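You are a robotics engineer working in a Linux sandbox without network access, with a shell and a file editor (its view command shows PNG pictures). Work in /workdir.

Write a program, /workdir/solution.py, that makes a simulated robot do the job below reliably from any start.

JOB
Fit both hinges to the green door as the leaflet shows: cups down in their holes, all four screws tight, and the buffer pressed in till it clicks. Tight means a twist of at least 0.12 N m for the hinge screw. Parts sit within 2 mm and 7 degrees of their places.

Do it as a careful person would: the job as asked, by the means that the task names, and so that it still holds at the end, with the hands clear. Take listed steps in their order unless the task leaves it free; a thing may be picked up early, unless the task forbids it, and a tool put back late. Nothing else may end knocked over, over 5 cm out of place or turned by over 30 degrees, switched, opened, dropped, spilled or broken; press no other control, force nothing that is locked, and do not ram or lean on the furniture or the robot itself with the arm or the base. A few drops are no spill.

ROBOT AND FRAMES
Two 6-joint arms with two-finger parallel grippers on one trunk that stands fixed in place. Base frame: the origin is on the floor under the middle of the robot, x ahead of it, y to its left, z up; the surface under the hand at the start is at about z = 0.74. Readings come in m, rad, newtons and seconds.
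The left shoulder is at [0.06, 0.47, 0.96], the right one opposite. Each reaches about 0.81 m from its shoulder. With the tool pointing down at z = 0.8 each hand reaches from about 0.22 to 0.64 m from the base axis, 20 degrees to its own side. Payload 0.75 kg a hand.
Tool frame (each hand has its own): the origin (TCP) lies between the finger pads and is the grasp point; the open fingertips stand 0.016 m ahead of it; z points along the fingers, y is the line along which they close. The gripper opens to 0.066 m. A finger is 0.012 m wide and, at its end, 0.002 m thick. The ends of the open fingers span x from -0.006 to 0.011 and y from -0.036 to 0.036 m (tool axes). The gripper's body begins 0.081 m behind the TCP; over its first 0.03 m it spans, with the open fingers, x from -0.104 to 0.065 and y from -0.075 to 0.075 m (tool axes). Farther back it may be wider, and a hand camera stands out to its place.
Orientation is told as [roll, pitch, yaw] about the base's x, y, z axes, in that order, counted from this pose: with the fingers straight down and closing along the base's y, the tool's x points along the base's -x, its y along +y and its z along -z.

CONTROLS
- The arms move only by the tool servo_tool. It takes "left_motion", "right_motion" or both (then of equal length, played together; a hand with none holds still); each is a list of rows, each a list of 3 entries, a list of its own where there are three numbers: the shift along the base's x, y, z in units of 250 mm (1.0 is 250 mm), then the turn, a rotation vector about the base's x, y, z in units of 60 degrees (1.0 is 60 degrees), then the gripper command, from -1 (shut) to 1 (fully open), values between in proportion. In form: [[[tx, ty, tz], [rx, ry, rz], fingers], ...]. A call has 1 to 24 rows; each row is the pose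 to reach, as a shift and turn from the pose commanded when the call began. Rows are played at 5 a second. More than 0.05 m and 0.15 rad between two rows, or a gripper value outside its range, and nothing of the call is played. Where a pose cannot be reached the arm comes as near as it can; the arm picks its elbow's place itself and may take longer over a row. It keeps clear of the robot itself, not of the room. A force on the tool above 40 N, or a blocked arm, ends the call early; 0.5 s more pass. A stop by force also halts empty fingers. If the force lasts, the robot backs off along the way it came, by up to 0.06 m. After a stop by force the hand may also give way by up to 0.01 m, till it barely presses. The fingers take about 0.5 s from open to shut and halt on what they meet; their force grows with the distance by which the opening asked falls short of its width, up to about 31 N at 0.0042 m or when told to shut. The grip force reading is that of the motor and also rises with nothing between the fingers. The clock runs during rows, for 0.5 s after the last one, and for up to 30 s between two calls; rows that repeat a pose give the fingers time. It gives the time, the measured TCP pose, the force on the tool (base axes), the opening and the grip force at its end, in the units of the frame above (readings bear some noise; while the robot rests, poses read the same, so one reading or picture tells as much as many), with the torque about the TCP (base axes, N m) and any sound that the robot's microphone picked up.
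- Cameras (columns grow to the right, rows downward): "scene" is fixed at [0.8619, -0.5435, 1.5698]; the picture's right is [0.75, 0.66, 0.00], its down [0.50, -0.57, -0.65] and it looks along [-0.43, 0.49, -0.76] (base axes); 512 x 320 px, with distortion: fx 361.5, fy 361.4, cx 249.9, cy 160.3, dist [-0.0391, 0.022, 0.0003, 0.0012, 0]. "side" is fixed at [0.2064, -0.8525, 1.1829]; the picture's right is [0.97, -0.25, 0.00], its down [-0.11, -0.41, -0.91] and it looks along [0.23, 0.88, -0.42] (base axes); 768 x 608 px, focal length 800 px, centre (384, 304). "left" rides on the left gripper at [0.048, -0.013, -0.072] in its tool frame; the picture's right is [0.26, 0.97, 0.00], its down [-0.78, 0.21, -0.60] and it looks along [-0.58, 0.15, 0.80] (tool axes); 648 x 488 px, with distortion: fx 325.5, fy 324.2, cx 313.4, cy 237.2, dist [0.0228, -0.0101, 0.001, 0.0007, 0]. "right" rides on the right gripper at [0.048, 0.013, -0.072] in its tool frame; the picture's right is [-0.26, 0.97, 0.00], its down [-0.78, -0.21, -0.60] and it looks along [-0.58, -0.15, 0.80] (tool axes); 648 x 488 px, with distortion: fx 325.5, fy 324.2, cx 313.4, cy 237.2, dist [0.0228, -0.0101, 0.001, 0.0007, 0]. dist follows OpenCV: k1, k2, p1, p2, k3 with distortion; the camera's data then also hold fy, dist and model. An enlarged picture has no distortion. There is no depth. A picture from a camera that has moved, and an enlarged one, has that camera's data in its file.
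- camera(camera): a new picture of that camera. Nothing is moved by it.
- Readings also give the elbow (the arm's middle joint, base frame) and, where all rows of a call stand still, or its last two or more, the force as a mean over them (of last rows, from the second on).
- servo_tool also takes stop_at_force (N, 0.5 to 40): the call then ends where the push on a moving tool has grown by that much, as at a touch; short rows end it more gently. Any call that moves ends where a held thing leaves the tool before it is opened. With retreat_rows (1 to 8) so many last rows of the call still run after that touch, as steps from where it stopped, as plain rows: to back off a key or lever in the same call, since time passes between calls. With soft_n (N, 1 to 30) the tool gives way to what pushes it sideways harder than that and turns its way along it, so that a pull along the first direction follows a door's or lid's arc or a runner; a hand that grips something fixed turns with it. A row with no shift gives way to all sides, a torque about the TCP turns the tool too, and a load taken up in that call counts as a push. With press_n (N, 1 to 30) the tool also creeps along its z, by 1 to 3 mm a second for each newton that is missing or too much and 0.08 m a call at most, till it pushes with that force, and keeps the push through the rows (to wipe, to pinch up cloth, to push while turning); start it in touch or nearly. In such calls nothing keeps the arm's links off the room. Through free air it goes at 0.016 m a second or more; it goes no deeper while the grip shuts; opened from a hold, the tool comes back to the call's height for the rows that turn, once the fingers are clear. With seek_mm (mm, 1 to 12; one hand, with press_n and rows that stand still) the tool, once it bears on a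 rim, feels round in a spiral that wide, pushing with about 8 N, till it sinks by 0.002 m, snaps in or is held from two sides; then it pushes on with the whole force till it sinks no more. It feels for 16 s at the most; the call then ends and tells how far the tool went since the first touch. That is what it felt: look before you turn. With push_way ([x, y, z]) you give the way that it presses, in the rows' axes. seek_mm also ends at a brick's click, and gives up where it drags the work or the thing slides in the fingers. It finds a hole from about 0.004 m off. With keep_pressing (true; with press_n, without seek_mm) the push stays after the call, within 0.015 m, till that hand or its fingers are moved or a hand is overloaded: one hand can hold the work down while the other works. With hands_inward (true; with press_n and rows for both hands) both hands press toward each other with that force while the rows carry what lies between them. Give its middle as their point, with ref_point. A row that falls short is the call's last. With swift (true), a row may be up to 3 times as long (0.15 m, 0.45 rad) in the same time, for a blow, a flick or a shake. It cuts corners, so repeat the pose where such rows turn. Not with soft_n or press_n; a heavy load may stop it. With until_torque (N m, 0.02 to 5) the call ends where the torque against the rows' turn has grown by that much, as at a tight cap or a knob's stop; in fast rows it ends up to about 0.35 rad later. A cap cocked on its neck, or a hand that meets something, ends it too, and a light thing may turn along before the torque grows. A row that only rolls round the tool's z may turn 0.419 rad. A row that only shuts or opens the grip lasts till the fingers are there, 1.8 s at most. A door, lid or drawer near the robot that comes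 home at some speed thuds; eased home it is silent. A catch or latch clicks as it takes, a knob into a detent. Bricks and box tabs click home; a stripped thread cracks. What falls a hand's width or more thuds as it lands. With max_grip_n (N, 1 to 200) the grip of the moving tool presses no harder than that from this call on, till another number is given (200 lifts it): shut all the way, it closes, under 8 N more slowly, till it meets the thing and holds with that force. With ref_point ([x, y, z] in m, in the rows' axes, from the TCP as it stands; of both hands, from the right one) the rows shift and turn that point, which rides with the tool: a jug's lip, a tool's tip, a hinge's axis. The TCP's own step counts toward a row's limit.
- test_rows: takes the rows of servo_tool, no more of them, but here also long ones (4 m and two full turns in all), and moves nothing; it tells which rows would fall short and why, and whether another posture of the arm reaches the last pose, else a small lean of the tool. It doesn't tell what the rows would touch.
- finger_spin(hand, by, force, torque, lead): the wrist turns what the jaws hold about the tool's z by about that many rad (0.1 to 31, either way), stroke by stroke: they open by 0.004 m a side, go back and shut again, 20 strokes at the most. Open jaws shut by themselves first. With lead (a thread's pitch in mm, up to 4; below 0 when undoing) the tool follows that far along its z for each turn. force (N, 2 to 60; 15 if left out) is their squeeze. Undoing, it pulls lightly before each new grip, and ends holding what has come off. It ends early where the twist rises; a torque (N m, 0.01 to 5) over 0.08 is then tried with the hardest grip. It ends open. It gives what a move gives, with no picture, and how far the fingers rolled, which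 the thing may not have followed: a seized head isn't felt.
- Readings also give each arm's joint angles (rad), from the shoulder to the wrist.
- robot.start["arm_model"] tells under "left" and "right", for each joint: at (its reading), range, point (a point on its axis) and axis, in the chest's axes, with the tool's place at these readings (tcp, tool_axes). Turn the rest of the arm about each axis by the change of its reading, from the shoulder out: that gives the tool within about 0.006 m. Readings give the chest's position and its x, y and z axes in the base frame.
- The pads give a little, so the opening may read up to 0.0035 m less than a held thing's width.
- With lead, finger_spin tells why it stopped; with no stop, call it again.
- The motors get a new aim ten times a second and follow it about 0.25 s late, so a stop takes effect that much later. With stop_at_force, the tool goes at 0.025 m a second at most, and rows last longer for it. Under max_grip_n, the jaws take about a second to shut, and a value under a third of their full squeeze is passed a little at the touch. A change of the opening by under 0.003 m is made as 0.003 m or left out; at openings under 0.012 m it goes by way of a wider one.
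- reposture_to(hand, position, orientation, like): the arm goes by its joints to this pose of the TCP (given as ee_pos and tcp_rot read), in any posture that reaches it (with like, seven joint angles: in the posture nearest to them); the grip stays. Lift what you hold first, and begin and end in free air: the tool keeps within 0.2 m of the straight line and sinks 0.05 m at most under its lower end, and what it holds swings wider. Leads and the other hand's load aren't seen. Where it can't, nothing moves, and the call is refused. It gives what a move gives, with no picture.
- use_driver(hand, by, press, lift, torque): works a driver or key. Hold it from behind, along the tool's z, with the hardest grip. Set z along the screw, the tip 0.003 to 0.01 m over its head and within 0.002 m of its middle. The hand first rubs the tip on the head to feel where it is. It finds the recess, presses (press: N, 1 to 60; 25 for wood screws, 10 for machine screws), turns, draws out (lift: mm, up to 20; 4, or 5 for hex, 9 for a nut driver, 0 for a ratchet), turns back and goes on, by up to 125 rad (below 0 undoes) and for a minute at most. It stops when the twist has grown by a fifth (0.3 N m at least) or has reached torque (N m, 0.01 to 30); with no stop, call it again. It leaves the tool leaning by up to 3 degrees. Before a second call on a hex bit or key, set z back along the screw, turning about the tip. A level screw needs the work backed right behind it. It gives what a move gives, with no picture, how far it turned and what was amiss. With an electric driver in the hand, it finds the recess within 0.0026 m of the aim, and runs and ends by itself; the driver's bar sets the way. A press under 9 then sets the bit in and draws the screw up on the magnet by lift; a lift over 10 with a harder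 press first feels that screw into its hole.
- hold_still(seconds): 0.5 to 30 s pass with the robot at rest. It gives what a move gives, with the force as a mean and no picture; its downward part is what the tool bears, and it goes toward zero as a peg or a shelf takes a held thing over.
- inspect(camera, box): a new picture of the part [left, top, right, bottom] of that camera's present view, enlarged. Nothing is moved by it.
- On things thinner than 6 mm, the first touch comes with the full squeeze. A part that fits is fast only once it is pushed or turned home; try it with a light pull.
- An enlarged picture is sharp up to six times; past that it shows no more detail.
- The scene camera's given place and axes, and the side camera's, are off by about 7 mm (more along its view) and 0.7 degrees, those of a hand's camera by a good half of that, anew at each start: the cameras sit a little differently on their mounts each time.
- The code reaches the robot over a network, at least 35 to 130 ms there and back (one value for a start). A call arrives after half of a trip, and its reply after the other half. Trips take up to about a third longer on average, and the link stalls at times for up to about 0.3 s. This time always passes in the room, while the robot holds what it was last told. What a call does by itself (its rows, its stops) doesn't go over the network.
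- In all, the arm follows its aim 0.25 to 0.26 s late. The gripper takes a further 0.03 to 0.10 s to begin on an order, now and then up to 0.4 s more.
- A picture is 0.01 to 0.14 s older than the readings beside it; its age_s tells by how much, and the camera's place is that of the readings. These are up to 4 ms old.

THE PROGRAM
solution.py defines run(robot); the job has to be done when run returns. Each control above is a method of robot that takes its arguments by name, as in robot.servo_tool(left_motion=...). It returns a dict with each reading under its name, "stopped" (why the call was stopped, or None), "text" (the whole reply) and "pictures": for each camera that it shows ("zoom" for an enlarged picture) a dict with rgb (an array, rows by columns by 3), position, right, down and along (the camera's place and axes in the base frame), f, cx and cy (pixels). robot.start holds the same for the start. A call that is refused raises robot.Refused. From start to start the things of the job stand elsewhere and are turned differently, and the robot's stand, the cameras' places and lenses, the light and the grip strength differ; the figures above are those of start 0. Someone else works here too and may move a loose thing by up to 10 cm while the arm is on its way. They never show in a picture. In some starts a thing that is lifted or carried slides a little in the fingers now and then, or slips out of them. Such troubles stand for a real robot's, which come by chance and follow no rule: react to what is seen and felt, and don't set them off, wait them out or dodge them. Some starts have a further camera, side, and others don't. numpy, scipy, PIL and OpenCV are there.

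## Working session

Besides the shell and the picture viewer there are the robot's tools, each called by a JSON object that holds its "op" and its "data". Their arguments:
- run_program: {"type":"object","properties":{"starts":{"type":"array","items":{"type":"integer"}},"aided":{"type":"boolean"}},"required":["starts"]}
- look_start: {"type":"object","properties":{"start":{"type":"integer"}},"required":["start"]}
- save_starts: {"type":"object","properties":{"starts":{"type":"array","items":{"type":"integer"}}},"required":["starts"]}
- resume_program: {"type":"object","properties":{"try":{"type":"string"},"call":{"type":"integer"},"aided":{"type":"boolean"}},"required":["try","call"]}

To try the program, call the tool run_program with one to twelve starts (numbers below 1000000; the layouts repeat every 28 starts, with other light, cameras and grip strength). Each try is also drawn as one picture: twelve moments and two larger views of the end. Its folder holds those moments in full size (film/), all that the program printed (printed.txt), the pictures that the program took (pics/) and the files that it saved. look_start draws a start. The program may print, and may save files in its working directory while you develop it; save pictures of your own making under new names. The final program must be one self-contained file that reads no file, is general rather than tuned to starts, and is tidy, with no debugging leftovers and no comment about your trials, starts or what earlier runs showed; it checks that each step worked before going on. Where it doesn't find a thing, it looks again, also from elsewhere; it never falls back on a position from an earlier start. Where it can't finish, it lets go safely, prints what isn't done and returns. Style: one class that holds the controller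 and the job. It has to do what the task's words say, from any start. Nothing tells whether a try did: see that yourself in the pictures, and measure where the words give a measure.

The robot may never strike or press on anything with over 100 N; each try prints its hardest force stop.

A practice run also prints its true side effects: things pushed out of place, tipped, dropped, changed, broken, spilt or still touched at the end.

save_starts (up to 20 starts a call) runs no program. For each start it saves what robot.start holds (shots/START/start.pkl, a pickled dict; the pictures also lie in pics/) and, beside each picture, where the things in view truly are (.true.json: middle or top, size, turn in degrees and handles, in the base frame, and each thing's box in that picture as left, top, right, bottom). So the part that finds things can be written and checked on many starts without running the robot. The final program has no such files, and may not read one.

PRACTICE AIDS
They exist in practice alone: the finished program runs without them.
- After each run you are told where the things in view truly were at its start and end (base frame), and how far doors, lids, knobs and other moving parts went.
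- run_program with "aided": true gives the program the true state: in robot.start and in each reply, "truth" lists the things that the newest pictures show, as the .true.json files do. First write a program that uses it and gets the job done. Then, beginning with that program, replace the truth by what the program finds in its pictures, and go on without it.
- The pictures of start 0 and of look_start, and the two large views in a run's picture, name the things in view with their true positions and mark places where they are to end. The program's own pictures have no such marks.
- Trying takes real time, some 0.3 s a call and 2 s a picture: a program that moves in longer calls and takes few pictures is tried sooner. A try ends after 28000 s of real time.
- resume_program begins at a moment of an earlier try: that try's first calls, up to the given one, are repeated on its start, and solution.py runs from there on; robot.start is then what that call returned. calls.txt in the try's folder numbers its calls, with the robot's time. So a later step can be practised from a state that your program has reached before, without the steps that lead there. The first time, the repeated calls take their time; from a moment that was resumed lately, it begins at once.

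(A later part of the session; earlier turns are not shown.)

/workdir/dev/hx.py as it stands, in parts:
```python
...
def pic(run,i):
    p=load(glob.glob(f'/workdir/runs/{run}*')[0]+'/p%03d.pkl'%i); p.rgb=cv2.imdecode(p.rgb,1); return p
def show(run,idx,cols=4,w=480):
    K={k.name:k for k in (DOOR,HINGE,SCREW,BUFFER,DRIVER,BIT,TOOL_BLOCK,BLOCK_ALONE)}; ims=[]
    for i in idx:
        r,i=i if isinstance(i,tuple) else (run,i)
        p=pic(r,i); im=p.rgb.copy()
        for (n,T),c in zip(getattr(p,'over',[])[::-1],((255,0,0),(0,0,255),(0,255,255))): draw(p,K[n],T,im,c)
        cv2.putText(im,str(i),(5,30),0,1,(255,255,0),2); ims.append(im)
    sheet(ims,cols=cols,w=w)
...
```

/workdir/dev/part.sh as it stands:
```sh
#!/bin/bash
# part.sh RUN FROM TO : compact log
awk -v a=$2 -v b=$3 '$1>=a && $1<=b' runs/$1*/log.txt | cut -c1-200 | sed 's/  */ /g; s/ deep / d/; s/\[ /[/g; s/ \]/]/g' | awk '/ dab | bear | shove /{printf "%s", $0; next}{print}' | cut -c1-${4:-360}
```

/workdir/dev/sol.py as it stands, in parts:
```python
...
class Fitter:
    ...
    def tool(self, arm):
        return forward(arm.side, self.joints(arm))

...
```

```bash
cd /workdir && cat src/f_handle.py
```

```text
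    # ---- choosing grips

    def grip_costs(self, thing, poses, lift, boxes, least=0.003, part=slice(None)):
        """Postures and costs, by arm, pose and grip, for taking or leaving a thing at some poses."""
        kind = thing.kind
        tools = runs(kind, poses[:, None] @ np.array([grip.tool for grip in kind.grips]), lift)
        joints, cost = np.zeros((2, *tools.shape[:3], 6)), np.zeros((2, *tools.shape[:2]))
        for opening in {grip.opening for grip in kind.grips}:
            group = np.array([grip.opening == opening for grip in kind.grips])
            for a, arm in enumerate(self.arms):
                joints[a][:, group], cost[a][:, group] = self.postures(
                    arm, tools[:, group], hand_balls(opening)[part], boxes, (least, 0.014))
        return joints, cost

    def free_places(self, thing, attitude=None):
        """Poses in which a thing can be laid on the door, at rest or else in some attitude, and the risk of each."""
        kind = thing.kind
        ways = [(kind.rests[k], risk) for k, risk in kind.places.items()] if attitude is None else [(attitude, 0)]
        if kind.round and attitude is None and thing.pose[2, 2] < -0.9:      # held by the stem, it cannot be laid quite flat
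            ways += [(ry(100 * DEG), 0.5), (ry(np.pi), 1)]
        places, risk = map(np.array, zip(*((self.door.pose @ resting(kind, rz(angle) @ way, x, y, 0), risk)
                                           for x, y in SPOTS for angle in circle(16) for way, risk in ways)))
        hulls = spread(places, kind.hull)
        free = np.all([box_distance(hulls, *box).min(1) > 0.03 for box in self.obstacles(thing, self.door)], 0)
        return places[free], risk[free]

    def prospects(self, thing, targets, lift):
        """Places on the door to lay a thing down, and the cost still to come from each place and each grip."""
        kind, boxes = thing.kind, self.obstacles(thing)
        own = np.array([grip.cost for grip in kind.grips])
        direct = self.grip_costs(thing, np.array(targets), lift, boxes)[1].min(1)
        direct[:, [not grip.fine for grip in kind.grips]] = np.inf
        places, risk = self.free_places(thing)
        tall = [(pose, half) for pose, half in boxes if pose[2, 3] > TABLE + BOARD + 0.02]
        cost = self.grip_costs(thing, places, kind.lift, tall, part=slice(-11, None, 2))[1]
        balls = hand_balls(kind.grips[0].opening)
        for k, grip in enumerate(kind.grips):
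            heights = (places @ grip.tool)[:, 2] @ np.c_[balls[:, :3], np.ones(len(balls))].T - balls[:, 3]
            cost[:, :, k] += shortfall(heights.min(1) + 0.004 - TABLE - BOARD, 0.014, 0.003)
        from_grip = direct
        for _ in range(3):
            from_place = (cost + own + from_grip[:, None]).min((0, 2)) + risk + REGRIP
            from_grip = np.minimum(direct, (cost + from_place[:, None]).min(1))
        return places, from_place, from_grip + own

    def choose_grip(self, thing, from_grip):
        """The arm, the grip, the tool's pose and the drawn-back posture with which to take a thing.

        Grips like those that have been tried cost more.  Where there is no other way, the fingers may graze something.
        """
        poses, extra = stances(thing)
        tools = poses[:, None] @ np.array([grip.tool for grip in thing.kind.grips])
        extra = extra[:, None] + sum(1.5 * np.exp(-((tools - tool)[..., :3, :] ** 2 @ [2.5, 2.5, 2.5, 400]).sum(2)) for tool in thing.tried)
        for least in (0.003, 0.0, -0.003)[:1 + thing.misses]:
            joints, cost = self.grip_costs(thing, poses, self.lift(thing), self.obstacles(thing), least)
            cost = cost + from_grip[:, None] + extra
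            a, p, g = np.unravel_index(cost.argmin(), cost.shape)
            if np.isfinite(cost[a, p, g]):
                return self.arms[a], thing.kind.grips[g], tools[p, g], joints[a, p, g, 1]
        thing.lost, thing.stranded, thing.misses = True, thing.misses > 1, thing.misses + 1
        raise RuntimeError(f"no grip brings the {thing.kind.name} to its place")

    def choose_pose(self, arm, poses, lift, extra=0.0):
        """Cost, pose and lifted posture of the best of some poses for the held thing."""
        tools = runs(arm.held.kind, np.array(poses) @ inv(arm.grip.hold), lift)
        joints, cost = self.postures(arm, tools, hand_balls(arm.grip.opening), self.obstacles())
        best = np.argmin(cost + extra)
        return (cost + extra)[best], poses[best], joints[best, 2]

    def lift(self, thing):
        """How far a thing has to rise to come free."""
        return DRAW if thing.kind is DRIVER and thing.pose[2, 2] > 0.9 else thing.kind.lift

    # ---- taking and leaving things

    def in_block(self, thing):
        return thing is self.driver and thing.pose[2, 2] > 0.9 and norm((thing.pose - self.block.pose)[:2, 3]) < 0.03

    def holder(self, thing):
        return next((arm for arm in self.arms if arm.held is thing), None)

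    def take(self, thing, from_grip):
        """Grip a thing and lift it; nothing is taken if the last look shows it elsewhere."""
        kind = thing.kind
        arm, grip, planned, joints = self.choose_grip(thing, from_grip)
        self.travel(arm, joints, grip.opening)
        if not self.look_at(arm, thing):
            thing.misses += 1
            return
        goal = min(stances(thing)[0] @ grip.tool, key=lambda tool: norm(offset(tool, planned)[3:]))
        if norm(offset(goal, planned, grip.point) * np.repeat([1, 0.05], 3)) > 0.012:
            return
        way = goal[:3, 2] if kind.size > 0.05 else -UP
        short = shift(-way * (0.012 if kind.size < 0.05 else 0.02)) @ goal
        self.line(arm, short)
        thing.tried.append(goal)
        if self.settle(arm, short, grip.point, way, 2) and self.arrive(arm, goal, grip.point, way, 0.002 * (kind.size < 0.05)):
            self.fingers(arm, 0)
        thinnest = 0.002 if kind is SCREW and not grip.fine else 0.65 * grip.span - 0.0015
        missed = arm.opening or not thinnest < self.width(arm) < 1.35 * grip.span + 0.0015
        askew = kind is DRIVER and self.width(arm) > grip.span + 0.0003 * (1 + thing.misses)
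        if missed or askew:
            thing.misses += 1
            self.fingers(arm, grip.opening)
            self.line(arm, shift(0, 0, 0.01) @ goal @ shift(0, 0, -kind.back))
            if not missed:                                # a handle caught by its corners has turned part of the way
                thing.tried.pop()
                self.look_at(arm, thing)
            return
        slip = untwist(shift(-grip.point) @ inv(self.tool(arm)) @ goal @ shift(grip.point)) * [0, 1, 0, 1, 0, 1]
        arm.grip = Record(**vars(grip), width=self.width(arm), first_score=0,
                          hold=shift(grip.point) @ twist(slip) @ shift(-grip.point) @ inv(grip.tool))
        arm.held, thing.seat, thing.fast, thing.pushed, thing.stranded = thing, None, False, False, False
        if self.in_block(thing):
            self.draw_out(arm)
        else:
            self.rise(arm, self.lift(thing))
        self.check_hold(arm)

    def draw_out(self, arm):
        """Draw the held driver out of its block in short steps, lest a lagging joint cock it in the hole."""
        start, mouth, height, stuck = self.tool(arm), shift(carry(self.block.pose, MOUTH)), 0, 0
        with suppress(RuntimeError):
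            for _ in range(20):
                lean = turn(2 * DEG * bool(stuck) * carry(rz(2.2 * stuck), [1, 0, 0]))
                self.shove(arm, mouth @ lean @ inv(mouth) @ shift(0, 0, height + 0.012) @ start)
                gain = self.tool(arm)[2, 3] - start[2, 3] - height
                height, stuck = height + gain, stuck + (gain < 0.004)
                if height > MOUTH[2]:
                    return self.rise(arm, DRAW - height)
        if arm.held:
            self.let_go(arm)
        self.driver.lost = True
        raise RuntimeError("the driver sticks in its block")

    def check_hold(self, arm, picture=None):
        """See how the held thing sits in the fingers; returns whether that could be seen.

        In a picture of its own, a thing that fits much worse than at first is sought where it may have slid.
        """
        kind, grip, search_wide = shaded(arm.held.kind), arm.grip, picture is None
        picture = picture or self.picture(arm, carry(self.tool(arm) @ grip.hold, kind.middle), 1.3 * kind.size + 0.015)
        if kind.round:
            picture = Record(**{**vars(picture), "blinds": [], "cache": {}})
        pose, about = picture.tool @ grip.hold, picture.tool @ shift(grip.point)
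        doubt = [0.1, 0.1, 0.1, 0.002, 0.0007, 0.001] if kind.round else [0.02, 0.05, 0.02, 0.002, 0.0005, 0.002]
        if kind.round and not search_wide:                # at its hole it is only pushed along its axis, or pivots
            about, doubt = pose @ shift(carry(inv(grip.hold), grip.point)), [0.1, 0.1, 0.1, 0.0002, 0.0005, 0.002]
        windows = np.array([4, 3, 2, 1.3, 0.8, 0.6]) * kind.reach
        fit = track(picture, kind, pose, doubt, windows, about)
        if fit.score < max(0.7 * grip.first_score, 0.5):
            guesses = [about @ shift(carry(ry(angle), [0.003 * kind.reach, 0, 0])) @ inv(about) @ pose for angle in circle(6)]
            guesses += [about @ ry(pivot * DEG) @ inv(about) @ pose for pivot in both_ways(12, 24, 36) if kind.round]
            fit = max([fit] + [track(picture, kind, guess, doubt, windows, about) for guess in guesses], key=lambda fit: fit.score)
        if search_wide and fit.score < 0.7 * grip.first_score:
            down = about[:3, 1] * about[2, 1] - UP
            guesses = [shift(down * far) @ about @ ry(pivot * DEG) @ inv(about) @ pose
                       for far in np.linspace(-0.1, 0.45, 15) * kind.size for pivot in both_ways(0, 15, 30)[1:]]
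            slid = max((track(picture, kind, guess, doubt, windows, about) for guess in guesses
                        if min(box_distance(about[:3, 3], guess @ at, half) for at, half in kind.boxes) < 0.005),
                       key=lambda fit: fit.score, default=fit)
            if slid.score > max(0.8 * grip.first_score, fit.score + 0.15):
                fit = slid
        arm.held.score = fit.score
        grip.first_score = grip.first_score or max(fit.score, 0.35)
        if fit.score > max(0.55 * grip.first_score, 0.3):
            grip.hold = inv(picture.tool) @ fit.pose
            slid = carry(grip.hold @ grip.tool, grip.point) - grip.point
            if kind is SCREW and slid @ [0.88, 0, 0.47] < -0.0023:     # its head is near the pads' edge
                grip.fine = False
            return True
        grip.fine = grip.fine and not search_wide
        return False

    def let_go(self, arm):
        """Ease the arm, open the fingers and draw the hand back."""
        thing = arm.held
        self.push(arm, self.tool(arm), arm.grip.point, 0, rows=1)
        tool = self.tool(arm)
        thing.pose, arm.held = tool @ arm.grip.hold, None
        self.fingers(arm, arm.grip.opening)
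        self.line(arm, shift(0, 0, 0.004) @ tool @ shift(0, 0, -thing.kind.back))

    def look_at(self, arm, thing):
        """See where a thing is that should be before the open hand; returns whether it was there."""
        middle = carry(thing.pose, thing.kind.middle)
        picture = self.picture(arm, middle, 1.3 * thing.kind.size + 0.02)
        if self.refine(picture, thing):
            return True
        thing.seat = None
        self.rise(arm, 0.03)
        self.find_again(thing)
        return False

    def set_down(self, arm, places, extra=0.0):
        """Lay the held thing down at the best of some places, let it go and see how it has come to rest.

        A small thing that has twisted in the fingers is let go as it hangs, and left to tip over.
        """
        thing = arm.held
        for _ in range(3):
            choices = [(shift(0, 0, drop) @ places, extra) for drop in (0, 0.006, 0.014)]
            if thing.kind.round:
                poses, risk = self.free_places(thing, DOWN @ ry(-35 * DEG) @ arm.grip.hold)
                choices[2:2] = [(shift(0, 0, drop) @ poses, risk) for drop in (0, 0.006)]
            for poses, risk in choices:
                cost, pose, joints = self.choose_pose(arm, poses, thing.kind.lift, risk)
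                if np.isfinite(cost):
                    break
            else:
                raise RuntimeError(f"there is no room to lay the {thing.kind.name} down")
            if self.carry_to(arm, joints):
                break
        goal, point = pose @ inv(arm.grip.hold), carry(arm.grip.hold, thing.kind.middle)
        self.line(arm, shift(0, 0, 0.008) @ goal)
        self.settle(arm, shift(0, 0, 0.008) @ goal, point, tries=1)
        self.dab(arm, goal, point, deep=0.003)
        self.let_go(arm)
        self.look_at(arm, thing)

    def set_aside(self, arm):
        """Lay the held thing down on the door wherever that is easy."""
        self.set_down(arm, *self.free_places(arm.held))

    def carry_to(self, arm, joints):
        """Carry the held thing to a posture; returns whether it still sits in the fingers much as it did."""
        before = arm.grip.hold
        self.travel(arm, joints)
        self.check_hold(arm)
        change = offset(before, arm.grip.hold)
        return norm(change[:3]) < 0.006 and norm(change[3:]) < 8 * DEG

    def bring(self, thing, targets, lift):
        """Carry a thing to just over one of some poses, laying it down and taking it anew as needed."""
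        for _ in range(12):
            arm = self.holder(thing)
            if not arm:
                self.prepare(thing)
                self.take(thing, self.prospects(thing, targets(), lift)[2])
                continue
            cost, pose, joints = self.choose_pose(arm, targets(), lift, 0 if arm.grip.fine else np.inf)
            if cost > REGRIP:
                places, from_place, _ = self.prospects(thing, targets(), lift)
                detour = self.choose_pose(arm, places, thing.kind.lift, from_place)[0]
                if detour <= cost:
                    self.set_down(arm, places, from_place if np.isfinite(detour) else 0)
                    continue
            if self.carry_to(arm, joints):
                thing.tried = []
                return arm, pose
        raise RuntimeError(f"the {thing.kind.name} does not come into a grip that serves")

    def prepare(self, thing):
        """Empty the hands, and find a thing that has gone astray."""
        for arm in self.arms:
            if arm.held:
                self.set_aside(arm)
        if thing.lost:
            self.find_again(thing)

    def sight_door(self, arm, place, radius):
        """With a thing in hand, look at a place on the door, stepping aside if the hand hides it."""
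        here = self.tool(arm)
        steps = np.array([[0, 0, 0]] + [carry(rz(angle), [far, 0, up]) for far in (0.03, 0.06, 0.09, 0.12)
                                        for up in (0, 0.02) for angle in circle(12)])
        tools = np.array([[shift(step) @ here, here] for step in steps])
        joints, cost = self.postures(arm, tools, self.balls(arm), self.obstacles())
        screens = finger_solids(np.eye(4), arm.grip.width) + solids(arm.held.kind, arm.grip.hold)
        camera, ring = arm.mount @ CAMERA[arm.name], place + lathe((radius / MM, 0), sides=8)
        for i, tool in enumerate(tools[:, 0]):
            points = carry(inv(tool), ring)
            x, y, z = carry(inv(camera), points).T
            cost[i] += 10 * norm(steps[i]) + 4 * np.mean(hidden(points, camera[:3, 3], screens) | (abs(x) > 0.85 * z) | (abs(y) > 0.65 * z))
        if cost.argmin():
            self.travel(arm, joints[cost.argmin(), 0])
        picture = self.picture(arm, place, 0.05 + 3 * radius)
        if not (self.fit_door(picture, place) or self.fit_door(picture, place, 2.5)):
            self.door.lost = True
            for thing in self.things:                     # or else a loose hinge there has been knocked out
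                if thing.kind is HINGE and thing.seat is not None and norm(thing.pose[:3, 3] - place) < 0.04:
                    thing.lost = not any(screw and screw.fast for screw in self.screws_in(thing.seat))
            raise RuntimeError("the door is not where it was")
```

```bash
cd /workdir && python -c "
import sys; sys.path.insert(0,'dev')
from hx import *
show('062_start178',[31,32,33,34,38,41,42,43],4,480)
for i in (33,34,38,41,42):
    p=pic('062_start178',i); print(i,[(t['centre'],t['yaw'],t['tilt']) for t in p.truth if t['name'] in('concealed hinge','wall unit door')])
"; sed -n '/^154/,/^163/p' runs/062_start178/calls.txt | cut -c1-200 | head -20
```

```text
33 [([0.634, 0.4, 0.783], -157.0, 0), ([0.56, -0.013, 0.831], -90.0, 2), ([0.455, 0.1, 0.749], -90.0, 0)]
34 [([0.634, 0.4, 0.783], -157.0, 0), ([0.564, -0.012, 0.801], -90.0, 1), ([0.455, 0.1, 0.749], -90.0, 0)]
38 [([0.634, 0.4, 0.783], -157.0, 0), ([0.564, -0.013, 0.8], -89.0, 5), ([0.455, 0.1, 0.749], -90.0, 0)]
41 [([0.634, 0.4, 0.783], -157.0, 0), ([0.556, -0.013, 0.801], -90.0, 11), ([0.455, 0.1, 0.749], -90.0, 0)]
42 [([0.634, 0.4, 0.783], -157.0, 0), ([0.606, -0.02, 0.768], -96.0, 96), ([0.455, 0.1, 0.749], -90.0, 0)]
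154 405.2 s servo_tool
155 406.4 s servo_tool
156 408.0 s servo_tool
157 409.2 s servo_tool
158 410.8 s servo_tool
159 412.4 s servo_tool
160 417.2 s servo_tool
161 418.8 s servo_tool
162 418.8 s inspect
163 420.6 s servo_tool
```

View /workdir/tmp/a.png

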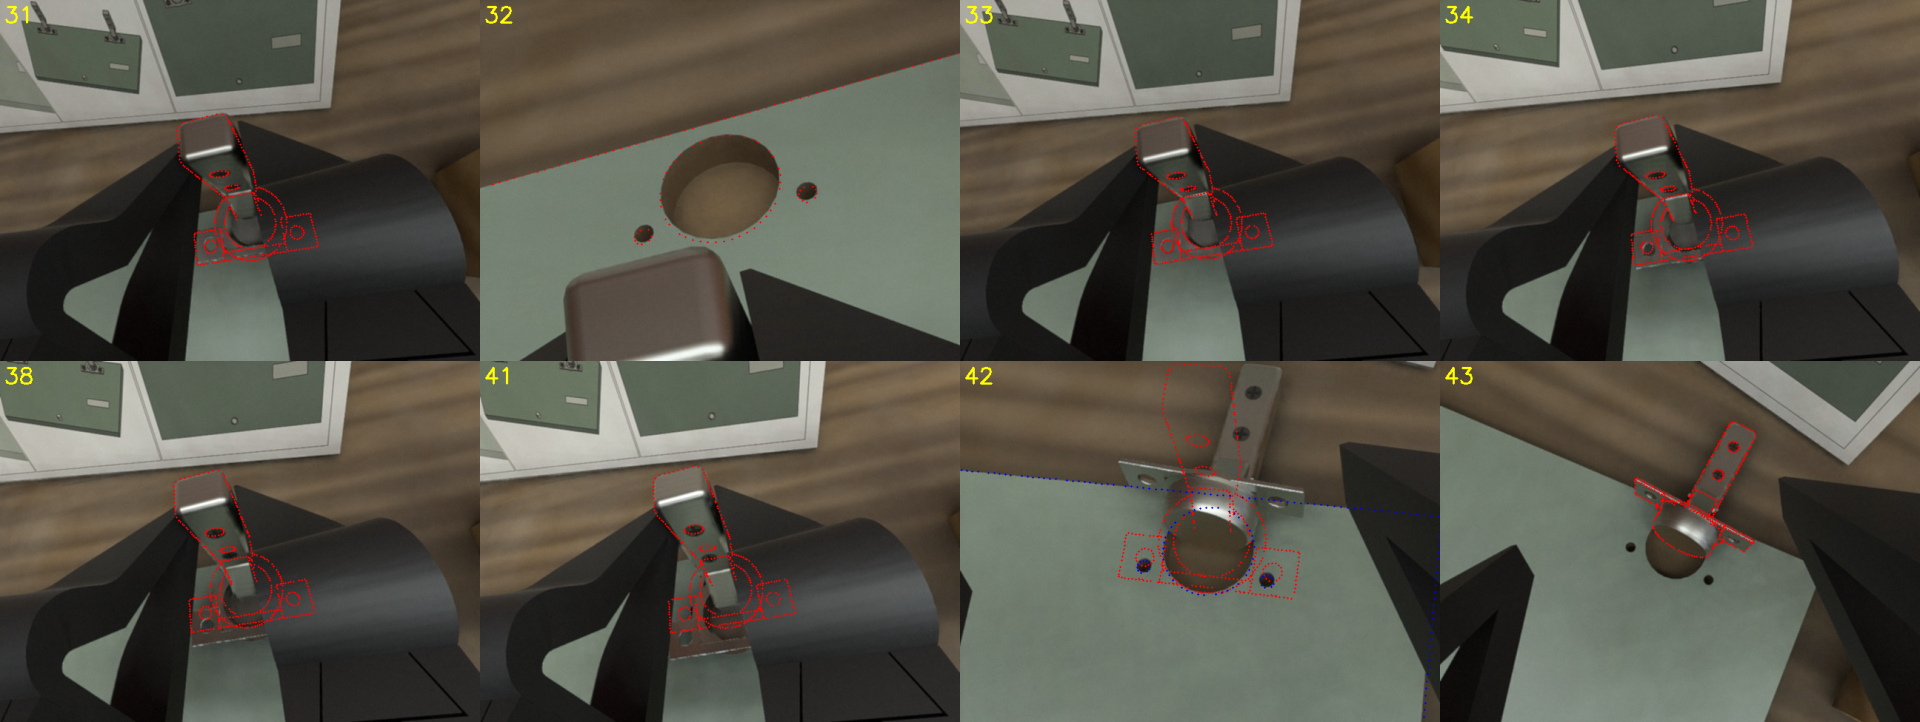

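```bash
cd /workdir && dev/part.sh 062_start178 208 277 190 | head -70; cat src/e_look.py | sed -n '1,400p' | grep -n "def " 
```

```text
208 examine hinge [611. -20. 757.] True 0.54
210 examine hinge [611. -20. 767.] True 0.55
210 FAIL no grip brings the hinge to its place | 
211 STEP draw the door nearer to get at a part draw_door_off t=637 real=899
213 examine hinge [612. -20. 757.] True 0.59
213 FAIL no grip brings the hinge to its place | 
214 STEP fit hinge 1 fit_hinge t=648 real=913
214 grip hinge left rough z [0.91 0. -0.42] x [-0.4 0. -0.9] q [-0.3 0.9 1.3 1.3 1.2 -2.1]
220 refine hinge True 0.81 moved 6 axis 0 spin -2 pic 61
222 dab [0.5 -0.2 -0.9] d0 223 dab [-0.5 1.1 0.6] d0 224 dab [-0.4 0.4 0.6] d0.0 225 shut w 17.1
227 hold True 0.93 w 17.1 [0.2 0.5 0.1] [-0.1 0.2 -1.] ROUGH pic 62
230 hold True 0.90 w 17.1 [0.3 -0.3 0.3] [-0.3 0.2 -1.1] ROUGH pic 63
232 dab [-0.8 1.5 -2.9] d0 233 dab [-0.6 -1.5 0.3] d0.003 237 refine hinge True 0.54 moved 3 axis 2 spin -1 pic 64
237 set down
237 grip hinge right fine z [0.82 0. -0.57] x [0.6 0. 0.8] q [1.1 0.7 1.4 -0.3 0.5 0.5]
244 refine hinge True 0.51 moved 2 axis 1 spin 1 pic 65
246 dab [0.5 -0.2 -1.6] d0 247 dab [-0.6 0. 0.1] d0 248 dab [-0.7 1.4 1.8] d0.0 249 dab [0. 1.6 1.7] d0.0 250 dab [-0.3 -0. 1.6] d0.0 251 shut w 17.1
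253 hold True 0.54 w 17.1 [0. 0.1 0.1] [1.3 0.1 0.6] pic 66
257 hold True 0.62 w 17.1 [0.1 -0.8 0.4] [1.1 0.2 0.9] pic 67
258 door False 0.00 [460. 99.6] -0.15 pic 68
258 door False 0.00 [460. 99.6] -0.15 pic 68
258 FAIL the door is not where it was | 
259 STEP find the door find_door t=751 real=1000
264 door True 0.93 [459.9 98.7] -0.36 pic 69
264 STEP fit hinge 1 fit_hinge t=767 real=1016
269 hold True 0.66 w 17.1 [0.1 -0.6 0.4] [1. 0.4 0.8] pic 70
270 door False 0.00 [459.9 98.7] -0.36 pic 71
270 door False 0.00 [459.9 98.7] -0.36 pic 71
270 FAIL the door is not where it was | 
271 STEP find the door find_door t=786 real=1034
275 door True 0.94 [460. 98.7] -0.37 pic 72
275 STEP fit hinge 1 fit_hinge t=800 real=1048
3:    def snapshot(self, camera, box):
11:    def picture(self, arm, point=None, size=None):
28:    def overview(self):
34:    def place_picture(self, arm, picture):
40:    def viewpoint(self, arm, point, distance, tilts, azimuths=circle(12), roll=None, chance=0.0, but=None):
54:    def look_from_above(self, point, tilts=(10, 0, 25, 40, 55), closest=0.22, **options):
64:    def add_view(self, arm, point, distance, tilts, azimuths, roll):
70:    def calibrate(self, passes):
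86:            def door(x):
89:            def misses(x):
108:    def first_sight(self):
122:    def level(self, points, margin=0.0):
133:    def gap(self, kind, pose):
139:    def ground(self, picture, kind, pose):
144:    def suspects(self, kind, pictures, but=None):
162:    def on_table(self, points):
172:    def follow_edges(self, picture, thing, kind, pose, doubt, windows):
181:    def best_fit(self, picture, thing, poses, loose=1.0):
189:        def fits(poses, tilt, height):
193:        def merit(fit):
196:        def rested(poses):
209:    def refine(self, picture, thing):
221:    def examine(self, arm, thing, point, picture=None):
244:    def confirm(self, thing, sure=0.55):
252:    def find(self, kind, count):
273:    def on_door(self, point):
276:    def views(self):
279:    def find_furniture(self, overview):
294:    def spot_driver(self, views):
303:    def align_furniture(self):
313:    def find_driver(self, views):
332:    def find_block(self, picture, pose):
339:    def survey(self):
366:    def find_again(self, thing):
391:    def somewhere(self):
395:    def move_door(self, pose):
```

```bash
cd /workdir && cat src/e_look.py
```

```text
    # ---- looking

    def snapshot(self, camera, box):
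        data = self.call("inspect", camera=camera, box=box.astype(int).tolist())["pictures"]["zoom"]
        pose = shift(data["position"])
        u, _, v = np.linalg.svd(np.array([data["right"], data["down"], data["along"]]).T)
        pose[:3, :3] = u @ v
        return Record(rgb=np.asarray(data["rgb"]), f=data["f"], centre=np.array([data["cx"], data["cy"]]),
                      pose=pose, blinds=[], cache={})

    def picture(self, arm, point=None, size=None):
        """A picture from a hand's camera, enlarged to a field of some size round a point."""
        rows, columns = arm.lens["rgb"].shape[:2]
        width, middle = columns, np.array([columns, rows]) / 2
        if point is not None:
            x, y, z = carry(inv(self.tool(arm) @ arm.mount @ CAMERA[arm.name]), point)
            if z < 0.02:
                raise RuntimeError("the place to be seen is not before the camera")
            middle = np.array([x, y]) / z * arm.lens["f"] + [arm.lens["cx"], arm.lens["cy"]]
            width = np.clip(arm.lens["f"] * size / z * columns / rows, columns / 6, columns)
        span = np.array([width, width * rows / columns])
        corner = np.clip(middle - span / 2, 0, [columns, rows] - span)
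        picture = self.snapshot(arm.name, np.r_[corner, corner + span])
        picture.read = nearest(arm.side, picture.pose @ inv(CAMERA[arm.name]), self.joints(arm) - arm.bias)
        picture.opening, picture.tint = self.width(arm) + (0.002 if arm.held else 0), arm.tint
        return self.place_picture(arm, picture)

    def overview(self):
        """A picture of the whole table from the fixed camera."""
        picture = self.snapshot("scene", np.r_[0, 0, self.robot.start["pictures"]["scene"]["rgb"].shape[1::-1]])
        picture.tint = table_tint([picture], SIDES.values())
        return picture

    def place_picture(self, arm, picture):
        picture.tool = forward(arm.side, picture.read + arm.bias)
        picture.pose = picture.tool @ arm.mount @ CAMERA[arm.name]
        picture.blinds = finger_solids(picture.tool, picture.opening)
        return picture

    def viewpoint(self, arm, point, distance, tilts, azimuths=circle(12), roll=None, chance=0.0, but=None):
        """Cost and posture of the best view of a point between the open fingertips; the first tilt is the best."""
        looks = np.array([shift(point) @ rz(a) @ ry(-t * DEG) @ DOWN for a in azimuths for t in tilts])
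        extra = np.tile(abs(np.subtract(tilts, tilts[0])) / 30, len(azimuths)) + chance * self.rng.random(len(looks))
        lines = spread(looks, np.outer(np.arange(0.012, distance, 0.012), -UP))
        for box in self.obstacles(but, self.unseen):
            extra += 2 * (box_distance(lines, *box).min(1) < 0.002)
        sight = inv(arm.mount @ CAMERA[arm.name] @ rx(7 * DEG) @ shift(0, 0, distance))
        tools = looks[:, None] @ np.array([rz(angle) @ sight for angle in circle(16)])
        joints, cost = self.postures(arm, tools[:, :, None], hand_balls(OPEN), self.obstacles(), (0.015, 0.04))
        cost += extra[:, None] + (0 if roll is None else 0.5 * abs(joints[:, :, 0, 5] - roll))
        best = np.unravel_index(cost.argmin(), cost.shape)
        return cost[best], joints[best][0]

    def look_from_above(self, point, tilts=(10, 0, 25, 40, 55), closest=0.22, **options):
        """Bring the best placed camera over a point; returns its arm."""
        views = [(*self.viewpoint(arm, point, distance, tilts, **options), arm, extra)
                 for arm in self.arms if not arm.held for distance, extra in ((closest, 0), (closest + 0.08, 0.4), (0.42, 1))]
        cost, joints, arm, _ = min(views, key=lambda view: view[0] + view[3] + 0.5 * view[2].parked)
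        if not np.isfinite(cost):
            raise RuntimeError("a place cannot be seen from anywhere")
        self.travel(arm, joints)
        return arm

    def add_view(self, arm, point, distance, tilts, azimuths, roll):
        cost, joints = self.viewpoint(arm, point, distance, tilts, np.multiply(azimuths, DEG * arm.side), roll)
        if np.isfinite(cost):
            self.travel(arm, joints)
            arm.views.append(self.picture(arm))

    def calibrate(self, passes):
        """Fit the joints' bias, the cameras' mounts and the door's pose to all views of the door."""
        spread_of = np.r_[0.02, 0.008, 0.012, 0.05, 0.03, 0.04, [0.005] * 3, [0.004] * 3]
        slop = np.diag(np.repeat([0.002, 0.0005], 3) ** 2)
        for windows in passes:
            sights = []
            for k, arm in enumerate(self.arms):
                for view in arm.views:
                    fit = track(view, DOOR, self.door.pose, np.repeat([0.04, 0.012], 3), windows, view.pose)
                    if fit.count > 60 and fit.score > 0.35:
                        values, vectors = np.linalg.eigh(fit.information @ inv(np.eye(6) + slop @ fit.information))
                        sights.append((k, view.read, inv(fit.pose) @ view.pose,
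                                       (vectors * np.sqrt(np.maximum(values, 0))).T))
            if any(sum(sight[0] == k for sight in sights) < 2 for k in (0, 1)):
                raise RuntimeError("the door's edges are not seen well enough")

            def door(x):
                return shift(x[24:26], TABLE + BOARD) @ rz(x[26])

            def misses(x):
                rows = []
                for k, read, camera, weights in sights:
                    arm, own = self.arms[k], x[12 * k:12 * k + 12]
                    eye = forward(arm.side, read + own[:6]) @ twist(own[6:]) @ CAMERA[arm.name]
                    miss = weights @ untwist(inv(eye) @ door(x) @ camera)
                    size = miss @ miss / 9 + 1e-9
                    rows.append(miss * np.sqrt(np.log1p(size) / size))
                return np.concatenate(rows + [x[:12] / spread_of, x[12:24] / spread_of])

            guess = np.hstack([np.r_[arm.bias, untwist(arm.mount)] for arm in self.arms]
                              + [self.door.pose[:2, 3], heading(self.door.pose)])
            x = least_squares(misses, guess, x_scale=0.01, ftol=1e-4).x
            self.door.pose = door(x)
            for arm, own in zip(self.arms, (x[:12], x[12:24])):
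                arm.bias, arm.mount = own[:6], twist(own[6:])
                for view in arm.views:
                    self.place_picture(arm, view)

    def first_sight(self):
        """From the views taken so far: the table's colour, the door, and a first calibration."""
        for arm in self.arms:
            arm.tint = table_tint(arm.views, [arm.side])
            for view in arm.views:
                view.tint = arm.tint
        score, pose = stamp(self.views(), "green",
                            *face((-0.13, -0.1985, BOARD), (0.13, 0.1985, BOARD)), circle(72)[:36] - np.pi / 2)
        if score < 0.3:
            raise RuntimeError("the door is not in sight")
        self.door = new(DOOR, pose @ shift(0, 0, BOARD))
        self.calibrate([(50, 35, 20, 10, 5, 3), (16, 8, 4, 2), (5, 3, 1.5)])
        self.table = self.door.pose

    def level(self, points, margin=0.0):
        """Height of the surface under points (x, y), with the door and the blocks taken wider by a margin."""
        height = np.full(np.shape(points)[:-1], TABLE)
        for thing in [self.door, *self.things]:
            if thing.kind.flat:
                local = (points - thing.pose[:2, 3]) @ thing.pose[:2, :2]
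                height[(abs(local) < thing.kind.corners.max(0)[:2] + margin).all(-1)] = TABLE + BOARD
                for well in thing.kind.wells:
                    height[norm(local - well[:2], axis=-1) < CUP_RADIUS - margin] -= CUP_DEPTH
        return height

    def gap(self, kind, pose):
        """How far a pose floats over the surface, or below zero, how far it is sunk into it."""
        points = carry(pose, kind.points)
        least, most = ((points[:, 2] - self.level(points[:, :2], margin)).min() for margin in (0.006, -0.006))
        return np.clip(0, least, most)

    def ground(self, picture, kind, pose):
        """The pose slid along its line of sight until it touches the surface."""
        middle = carry(pose, kind.middle)
        return shift(on_level(picture, project(picture, middle), middle[2] - self.gap(kind, pose)) - middle) @ pose

    def suspects(self, kind, pictures, but=None):
        """Places that look like a thing of this kind and hold nothing known, with their merits."""
        points = np.dstack([PLAN, self.level(PLAN) + kind.size / 7])
        tall = [planes for thing in self.things if thing.kind is LEAFLET for planes in solids(LEAFLET, thing.pose)]
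        pixels = [project(picture, points) for picture in pictures]
        seen = [sample(unhindered(picture), at) * ~hidden(points.reshape(-1, 3), picture.pose[:3, 3], tall).reshape(at.shape[:2])
                for picture, at in zip(pictures, pixels)]
        merit = sum(weight * sample(likeness(picture, kind, self.door.pose), at)
                    for picture, at, weight in zip(pictures, pixels, seen)) / (sum(seen) + 0.3)
        around = np.ones((int(kind.size / CELL / 3) * 2 + 5,) * 2)
        peaks = (merit > 0.05) & (merit == cv2.dilate(merit, around)) & self.on_table(points)
        points, merit = points[peaks], merit[peaks]
        for thing in self.things:
            if thing is not but and not thing.kind.flat and not (kind is SCREW and thing.kind is HINGE):
                for pose, half in thing.kind.boxes:
                    merit *= box_distance(points, thing.pose @ pose, half) > 0.008
        return [(merit[i], points[i]) for i in np.argsort(-merit) if merit[i] > 0]

    def on_table(self, points):
        """Whether points are over the table, and not over the leaflet's foot."""
        x, y, _ = np.moveaxis(carry(inv(self.table), points), -1, 0)
        free = (x > -0.2) & (x < 0.45) & (abs(y) < 0.59)
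        for thing in self.things:
            if thing.kind is LEAFLET:
                x, y, _ = np.moveaxis(carry(inv(thing.pose), points), -1, 0)
                free &= (x < 0.01) | (abs(y) > 0.2)
        return free

    def follow_edges(self, picture, thing, kind, pose, doubt, windows):
        """Track a thing in a picture, with regard to what may stand before it."""
        others = [(other.kind, other.pose) for other in [self.door, *self.things] if other is not thing
                  and other.kind.size > 0.05 and not other.lost and norm(other.pose[:2, 3] - pose[:2, 3]) < 0.3]
        fit = track(picture, kind, pose, doubt, windows, others=others)
        if thing.kind is DRIVER:
            fit.score *= is_orange(picture, fit.pose)
        return fit

    def best_fit(self, picture, thing, poses, loose=1.0):
        """The best fit to a picture from some first guesses, as a score and a pose.

        A usual way of resting is preferred, and a pose that floats or sinks counts for less.
        """
        kind = thing.kind
        windows = np.array([3, 2, 1.3, 0.8, 0.6]) * kind.reach

        def fits(poses, tilt, height):
            doubt = np.r_[tilt, tilt, 0.15, 0.005, 0.005, height] * loose
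            return [self.follow_edges(picture, thing, kind if loose > 1 else shaded(kind), pose, doubt, windows) for pose in poses]

        def merit(fit):
            return fit.score * min(fit.share / (0.35 if loose > 1 else 0.1), 1) - min(25 * max(abs(self.gap(kind, fit.pose)) - 0.002, 0), 0.3)

        def rested(poses):
            return [self.ground(picture, kind, pose) for pose in (at_rest(kind, pose) for pose in poses) if pose is not None]

        free = sorted(fits(poses, 0.05, 0.003), key=merit)[-3:]
        seated = fits(rested(poses + [fit.pose for fit in free]), 0.003, 0.0007)
        for _ in range(3 * (kind is HINGE and loose > 1)):
            best = max(free, key=merit).pose
            pivot = shift(best[:3, 3])
            free += fits([self.ground(picture, kind, pivot @ rz(a) @ ry(0.13) @ rz(-a) @ inv(pivot) @ best)
                          for a in circle(6)], 0.05, 0.002)
        return max([(merit(fit), fit.pose) for fit in seated] + [(merit(fit) - 0.08, fit.pose) for fit in free],
                   key=lambda result: result[0])

    def refine(self, picture, thing):
        """Correct a thing's pose from a picture; returns whether it is about where it was thought to be."""
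        kind, pivot = thing.kind, shift(carry(thing.pose, thing.kind.middle))
        thing.score, pose = self.best_fit(picture, thing, [thing.pose])
        if thing.score < kind.least + 0.15:
            poses = [pivot @ rz(angle * DEG) @ inv(pivot) @ thing.pose for angle in both_ways(0, 8, 16)[1:]]
            thing.score, pose = max((thing.score, pose), self.best_fit(picture, thing, sweep(picture, kind, poses, 0.01, 3)),
                                    key=lambda fit: fit[0])
        if thing.score > kind.least:
            thing.pose = pose
        return thing.score > kind.least

    def examine(self, arm, thing, point, picture=None):
        """Look closely round a point for a thing, resting in a usual way or leaning on something."""
        kind, (score, pose) = thing.kind, (0, None)
        reach = 0.012 + kind.size / 4
        picture = picture or self.picture(arm, point, kind.size + 2 * reach)
        known = [carry(other.pose, kind.middle) for other in self.things if other.kind is kind and other is not thing]
        for group in (kind.rests, kind.leanings, kind.rests):
            poses = [resting(kind, rz(angle) @ attitude, *point[:2], self.level(point[:2], -kind.size / 9))
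                     for attitude in group for angle in circle(36)]
            poses = [pose for pose in (sweep(picture, kind, poses, reach, 12) if poses and score < 0.6 else ())
                     if all(norm(carry(pose, kind.middle) - middle) > kind.size / 3 for middle in known)]
            if poses:
                score, pose = max((score, pose), self.best_fit(picture, thing, poses, 2.0), key=lambda fit: fit[0])
            if score > 0.3:
                point = carry(pose, kind.middle)
        if kind is BUFFER and pose is not None:           # corners of white paper look much like it
            paper = coloured(picture, "white") * (1 - coloured(picture, "green"))
            score *= sample(paper, project(picture, carry(pose, kind.middle) + lathe((18, 0)))).mean() < 0.35
        thing.score = score
        if score > kind.least:
            thing.pose = pose
        return score > kind.least

    def confirm(self, thing, sure=0.55):
        """Take a second look, from another side, at a thing that fitted only fairly."""
        middle = carry(thing.pose, thing.kind.middle)
        thing.lost = not self.on_table(middle) or thing.score < sure and not (
            self.examine(self.look_from_above(middle, (25, 10, 40), chance=1.0, but=thing), thing, middle)
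            and norm(carry(thing.pose, thing.kind.middle) - middle) < 0.008)
        return not thing.lost

    def find(self, kind, count):
        """Find so many things of a kind, looking closely at the likeliest places in the views so far."""
        refuted = []
        for attempt in range(12 + 2 * count):
            if sum(thing.kind is kind for thing in self.things) == count:
                return
            suspects = [(merit * (0.3 if self.on_door(point) else 1) * 0.4 ** looks, point, looks)
                        for merit, point in self.suspects(kind, self.views())
                        for looks in [sum(norm(point - other) < 0.02 for other in refuted)] if looks < 2]
            if not suspects or attempt > count + 3 and attempt % 2:
                arm = self.look_from_above(self.somewhere(), chance=1.0)
                arm.views.append(self.picture(arm))
                continue
            (_, point, looks), thing = max(suspects, key=lambda suspect: suspect[0]), new(kind, None)
            arm = self.look_from_above(point, (30, 40, 20), chance=1.0) if looks else self.look_from_above(point)
            if self.examine(arm, thing, point) and self.confirm(thing):
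                self.things.append(thing)
            else:
                refuted.append(point)
        raise RuntimeError(f"a {kind.name} is not found")

    def on_door(self, point):
        return (abs(carry(inv(self.door.pose), point)) < DOOR.corners.max(0) + [0, 0, 1])[:3].all()

    def views(self):
        return [view for arm in self.arms for view in arm.views]

    def find_furniture(self, overview):
        """Add the leaflet, the blocks and the driver to the known things."""
        views = self.views()
        behind = PLAN[..., 0] > self.door.pose[0, 3] + 0.13
        for kind, points, headings, allowed in (
                (LEAFLET, face((0, -0.204, 0), (0.148, 0.204, 0.267), 0.03), np.arange(-30, 31, 5) * DEG, behind),
                (HINGE_BLOCK, face((-0.1, -0.055, BOARD), (0.1, 0.055, BOARD)), circle(48)[:24], True),
                (SCREW_BLOCK, face((-0.07, -0.045, BOARD), (0.07, 0.045, BOARD)), circle(48)[:24], True)):
            score, pose = stamp(views, kind.look, *points, headings, allowed)
            if score > 0.2:
                self.things.append(new(kind, pose))
        pose = self.spot_driver(views + [overview])
        self.block, self.driver = new(TOOL_BLOCK, pose), new(DRIVER, pose)
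        self.things += [self.block, self.driver]

    def spot_driver(self, views):
        """The tool block's pose by the orange handle and the yellow one that stand in it."""
        score, at = stamp(views, "orange", HANDLE + 0.006 * UP, HANDLE[:0], [0], against=0.3)
        near = abs(norm(PLAN - at[:2, 3], axis=2) - 0.084) < 0.02
        dx, dy = (at - stamp(views, "yellow", HANDLE * [0.5, 0.5, 0.8] + 0.015 * UP, HANDLE[:0], [0], near, 0.3)[1])[:2, 3]
        if score < 0.06:
            raise RuntimeError("the electric driver is not in sight")
        return at @ shift(0, 0, 0.006) @ rz(np.arctan2(-dx, dy))

    def align_furniture(self):
        """Fit the leaflet and the flat blocks to their edges in all views."""
        for thing in self.things:
            if thing.kind.flat or thing.kind is LEAFLET:
                for window, doubt in ((16, 0.004), (6, 0.0015)):
                    for view in self.views():
                        fit = track(view, thing.kind, thing.pose, [1e-5, 1e-5, 4 * doubt, doubt, doubt, 1e-5], [window, window / 2])
                        if fit.count > 25 and fit.score > 0.4:
                            thing.pose = fit.pose

    def find_driver(self, views):
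        """See the driver closely as it stands in its block, beginning with some wide views."""
        for attempt in range(5):
            if views:
                self.driver.pose = self.spot_driver(views)
            middle = carry(self.driver.pose, DRIVER.middle)
            arm = self.look_from_above(middle, (45, 55, 35), chance=attempt, but=self.driver, closest=0.3)
            picture = self.picture(arm, middle - 0.03 * UP, 0.3)
            poses = sweep(picture, DRIVER, rolled(self.driver.pose, range(-32, 33, 8)), 0.025, 6)
            fits = [track(picture, DRIVER, pose, [0.02, 0.02, 0.15, 0.01, 0.01, 0.002], (5, 3, 2, 1),
                          others=[(TOOL_BLOCK, pose)]) for pose in poses]
            fit = max(fits, key=lambda fit: fit.score * is_orange(picture, fit.pose))
            self.driver.score = fit.score
            if fit.score * is_orange(picture, fit.pose) > DRIVER.least and fit.share > 0.4:
                self.driver.pose, self.driver.lost = fit.pose, False
                return self.find_block(picture, shift(fit.pose[:2, 3], TABLE + 0.006) @ rz(heading(fit.pose)))
            views = views + [self.picture(arm), self.overview()]
        raise RuntimeError("the electric driver is not seen well enough")

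    def find_block(self, picture, pose):
        """Turn the tool block about the driver to where its edges fit best."""
        fits = [track(picture, BLOCK_ALONE, guess, [1e-4, 1e-4, 0.1, 0.002, 0.002, 0.001], (6, 4, 2, 1), pose, [(DRIVER, pose)])
                for guess in rolled(pose, range(-30, 31, 6))]
        fit = max(fits, key=lambda fit: fit.score)
        self.block.pose, self.block.score = fit.pose if fit.score > 0.3 else pose, fit.score

    def survey(self):
        """Look the table over, calibrate both arms on the door, and find all the parts."""
        self.unseen, self.things = unseen(0.26), []
        for arm in self.arms:
            arm.views, arm.bias, arm.mount = [], np.zeros(6), np.eye(4)
            self.park(arm)
        overview = self.overview()
        for arm in self.arms:
            for x, y, azimuth, tilt, roll in SURVEY:
                self.add_view(arm, [x, y * arm.side, TABLE], 0.42, [tilt], [azimuth], roll)
        self.first_sight()
        self.find_furniture(overview)
        self.unseen = unseen(0.09)
        for arm in self.arms[::-1]:
            for x, y, tilt, roll in CLOSER:
                self.add_view(arm, carry(self.door.pose, [x, y * arm.side, 0]), 0.3, [tilt, tilt - 10, tilt + 10], range(-90, 1, 15), roll)
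        self.calibrate([(16, 8, 4, 2), (5, 3, 1.5)])
        self.align_furniture()
        self.find_driver(self.views() + [overview])
        self.find(HINGE, 2)
        self.unseen = None
        self.find(SCREW, 4)
        self.find(BUFFER, 1)
        self.surveyed = True
        for arm in self.arms:
            arm.views = []

    def find_again(self, thing):
        """Search ever wider round the place where a thing was last known to be, and then all over the table."""
        thing.lost = True
        if self.in_block(thing):
            thing.pose = shift(self.block.pose[:3, 3]) @ rz(heading(thing.pose))
            with suppress(RuntimeError):
                return self.find_driver([])
        known, last, refuted = thing.pose, carry(thing.pose, thing.kind.middle), []
        last[2] = self.level(last[:2]) + thing.kind.size / 7
        for attempt in range(10):
            place = last + np.r_[self.rng.normal(0, 0.03 * attempt, 2), 0] if attempt < 6 else self.somewhere()
            with suppress(RuntimeError):
                arm = self.look_from_above(place, chance=min(attempt / 2, 2), but=thing)
                if attempt == 0 and self.examine(arm, thing, place) and self.confirm(thing):
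                    return
                suspects = [(merit - norm(point - last) * (attempt < 6), point)
                            for merit, point in self.suspects(thing.kind, [self.picture(arm)], thing)
                            if sum(norm(point - other) < 0.02 for other in refuted) < 2]
                for _, point in sorted(suspects, key=lambda suspect: -suspect[0])[:3]:
                    if self.examine(arm, thing, point) and self.confirm(thing, 0.7):
                        return
                    refuted.append(point)
            thing.pose = known
        raise RuntimeError(f"a {thing.kind.name} is not found again")

    def somewhere(self):
        """A place on the table, taken at random."""
        return carry(self.door.pose, self.rng.uniform([-0.15, -0.5, -BOARD], [0.2, 0.5, -BOARD]))

    def move_door(self, pose):
        """Take note of the door's pose, and carry along what is on it."""
        riding = [thing for thing in self.things if not thing.kind.flat and self.on_door(carry(thing.pose, thing.kind.middle))]
        for thing in riding:
            thing.pose = pose @ inv(self.door.pose) @ thing.pose
        self.door.pose = pose

    def fit_door(self, picture, point, loose=1.0, screens=(), level=None):
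        """Correct the door's pose near a point, by its own edges and those of the hinges in it.

        A level that has been felt is kept.
        """
        level, play = (TABLE + BOARD, 0.0008) if level is None else (level, 1e-5)
        hinges = [thing for thing in self.things if thing.kind is HINGE and thing.seat is not None]
        others = [*screens] + [(arm.held.kind, self.tool(arm) @ arm.grip.hold) for arm in self.arms if arm.held]
        others += [(thing.kind, thing.pose) for thing in self.things if thing.kind in (SCREW, BUFFER) and thing.seat is not None]
        start = shift(0, 0, level - self.door.pose[2, 3]) @ self.door.pose
        for hinge in hinges:
            if norm(hinge.pose[:3, 3] - point) < 0.04:
                return self.fit_flange(picture, hinge, start, loose, play, others)
        whole = shape("door", "any", DOOR.parts + [carry(hinge.seat, part) for hinge in hinges for part in HINGE.parts],
                      DOOR.marks + [(carry(hinge.seat, line), up) for hinge in hinges for line, up in HINGE.marks],
                      MM, flat=True)
        fit = track(picture, whole, start, np.r_[1e-4, 1e-4, 0.012 * loose, 0.004 * loose, 0.004 * loose, play],
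                    np.array([5, 3.5, 2, 1.2, 0.7]) * [loose, loose, loose ** 0.5, 1, 1], shift(point), others)
        self.door.score = fit.score if fit.count > 50 else 0
        if self.door.score > 0.4:
            self.move_door(shift(fit.pose[:3, 3]) @ rz(heading(fit.pose)))
        return self.door.score > 0.4

    def fit_flange(self, picture, hinge, door, loose, play, others):
        """Correct the door's pose by a close view of a hinge, which may have turned in its hole."""
        def best(poses, windows, margin=0.0):
            fits = [track(picture, FLANGE, pose, [0.003, 0.003, 0.04, 0.002, 0.002, play], windows, pose,
                          others + [(DOOR, door @ shift(0, 0, -0.002))]) for pose in poses]
            return max(fits, key=lambda fit: fit.score + margin * (fit is fits[0]))

        guess = door @ hinge.seat
        fit = best([guess] + [guess @ shift(carry(rz(angle), [far, 0, 0])) for far in np.arange(0.003, 0.0031 + 0.004 * loose, 0.004)
                              for angle in circle(round(2000 * far))], (2.5, 1.5, 1, 0.7), 0.04)
        for step in (3, 1.5):
            fit = best(rolled(fit.pose, np.multiply(step, both_ways(0, 1, 2, 3, 4)[1:3 + 3 * int(step)])), (1.5, 1, 0.7), 0.04)
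        self.door.score = fit.score if fit.count > 50 else 0
        if self.door.score < 0.45:
            return False
        cup, door = shift(hinge.seat[:3, 3]), shift((fit.pose - guess)[:3, 3]) @ door
        edge = track(picture, EDGE, door, [1e-4, 1e-4, 0.015, 0.001, 0.001, 1e-4], (2, 1.2, 0.7), fit.pose,
                     others + [(HINGE, fit.pose), (RIM, fit.pose)])
        self.move_door(shift(fit.pose[:3, 3]) @ rz(heading(edge.pose if edge.score > 0.6 else door)) @ inv(cup))
        hinge.seat = cup @ rz(heading(inv(self.door.pose) @ fit.pose))
        hinge.pose = self.door.pose @ hinge.seat
        return True

    def fit_hole(self, picture, others):
        """Correct the door's pose by a close view of the buffer's hole; returns whether enough of it was seen."""
        hole = self.door.pose @ BUFFER_HOLE
        fit = max((track(picture, HOLE, shift(aside) @ hole, [1e-4, 1e-4, 1e-4, 0.003, 0.003, 1e-5], (2.5, 1.5, 1, 0.6), others=others)
                   for aside in search(0.003, 0.006)), key=lambda fit: fit.count)
        self.door.score = fit.score if fit.count >= 30 else 0
        if self.door.score > 0.8:
            self.move_door(shift((fit.pose - hole)[:3, 3]) @ self.door.pose)
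        return self.door.score > 0.8

    def find_door(self):
        """Find the door afresh from above."""
        for attempt in range(3):
            pictures = []
            for arm in self.arms:
                cost, joints = self.viewpoint(arm, self.door.pose[:3, 3], 0.42, (15, 30, 45), chance=attempt)
                if np.isfinite(cost) and not arm.held:
                    self.travel(arm, joints)
                    pictures.append(self.picture(arm))
            score, pose = stamp(pictures, "green", *face((-0.13, -0.1985, BOARD), (0.13, 0.1985, BOARD)),
                                heading(self.door.pose) + np.arange(-45, 46, 3) * DEG)
            if score > 0.25:
                self.move_door(pose @ shift(0, 0, BOARD))
                if all([self.fit_door(picture, self.door.pose[:3, 3], 3.0) for picture in pictures]):
                    self.door.lost = False
                    return
        raise RuntimeError("the door is not found again")
```

```bash
cd /workdir && python -c "
import sys; sys.path.insert(0,'dev')
from hx import *
show('062_start178',[66,67,68,69,70,71],3,560)
for i in (66,67,68):
    p=pic('062_start178',i); print(i,[(t['centre'],t['yaw'],t['tilt']) for t in p.truth if t['name'] in('concealed hinge','wall unit door')],p.point,p.tool[:3,3])
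"
```

```text
66 [([0.413, 0.095, 0.802], 136.0, 89), ([0.606, -0.02, 0.768], -96.0, 96), ([0.455, 0.1, 0.749], -90.0, 0)] [0.42 0.09 0.8 ] [0.4  0.07 0.8 ]
67 [([0.561, -0.009, 0.834], -90.0, 1), ([0.606, -0.02, 0.768], -96.0, 96), ([0.455, 0.1, 0.749], -90.0, 0)] [ 0.57 -0.01  0.83] [ 0.57 -0.01  0.86]
68 [([0.561, -0.009, 0.834], -90.0, 1), ([0.606, -0.02, 0.768], -96.0, 96), ([0.455, 0.1, 0.749], -90.0, 0)] [ 0.57 -0.02  0.76] [ 0.57 -0.01  0.86]
```

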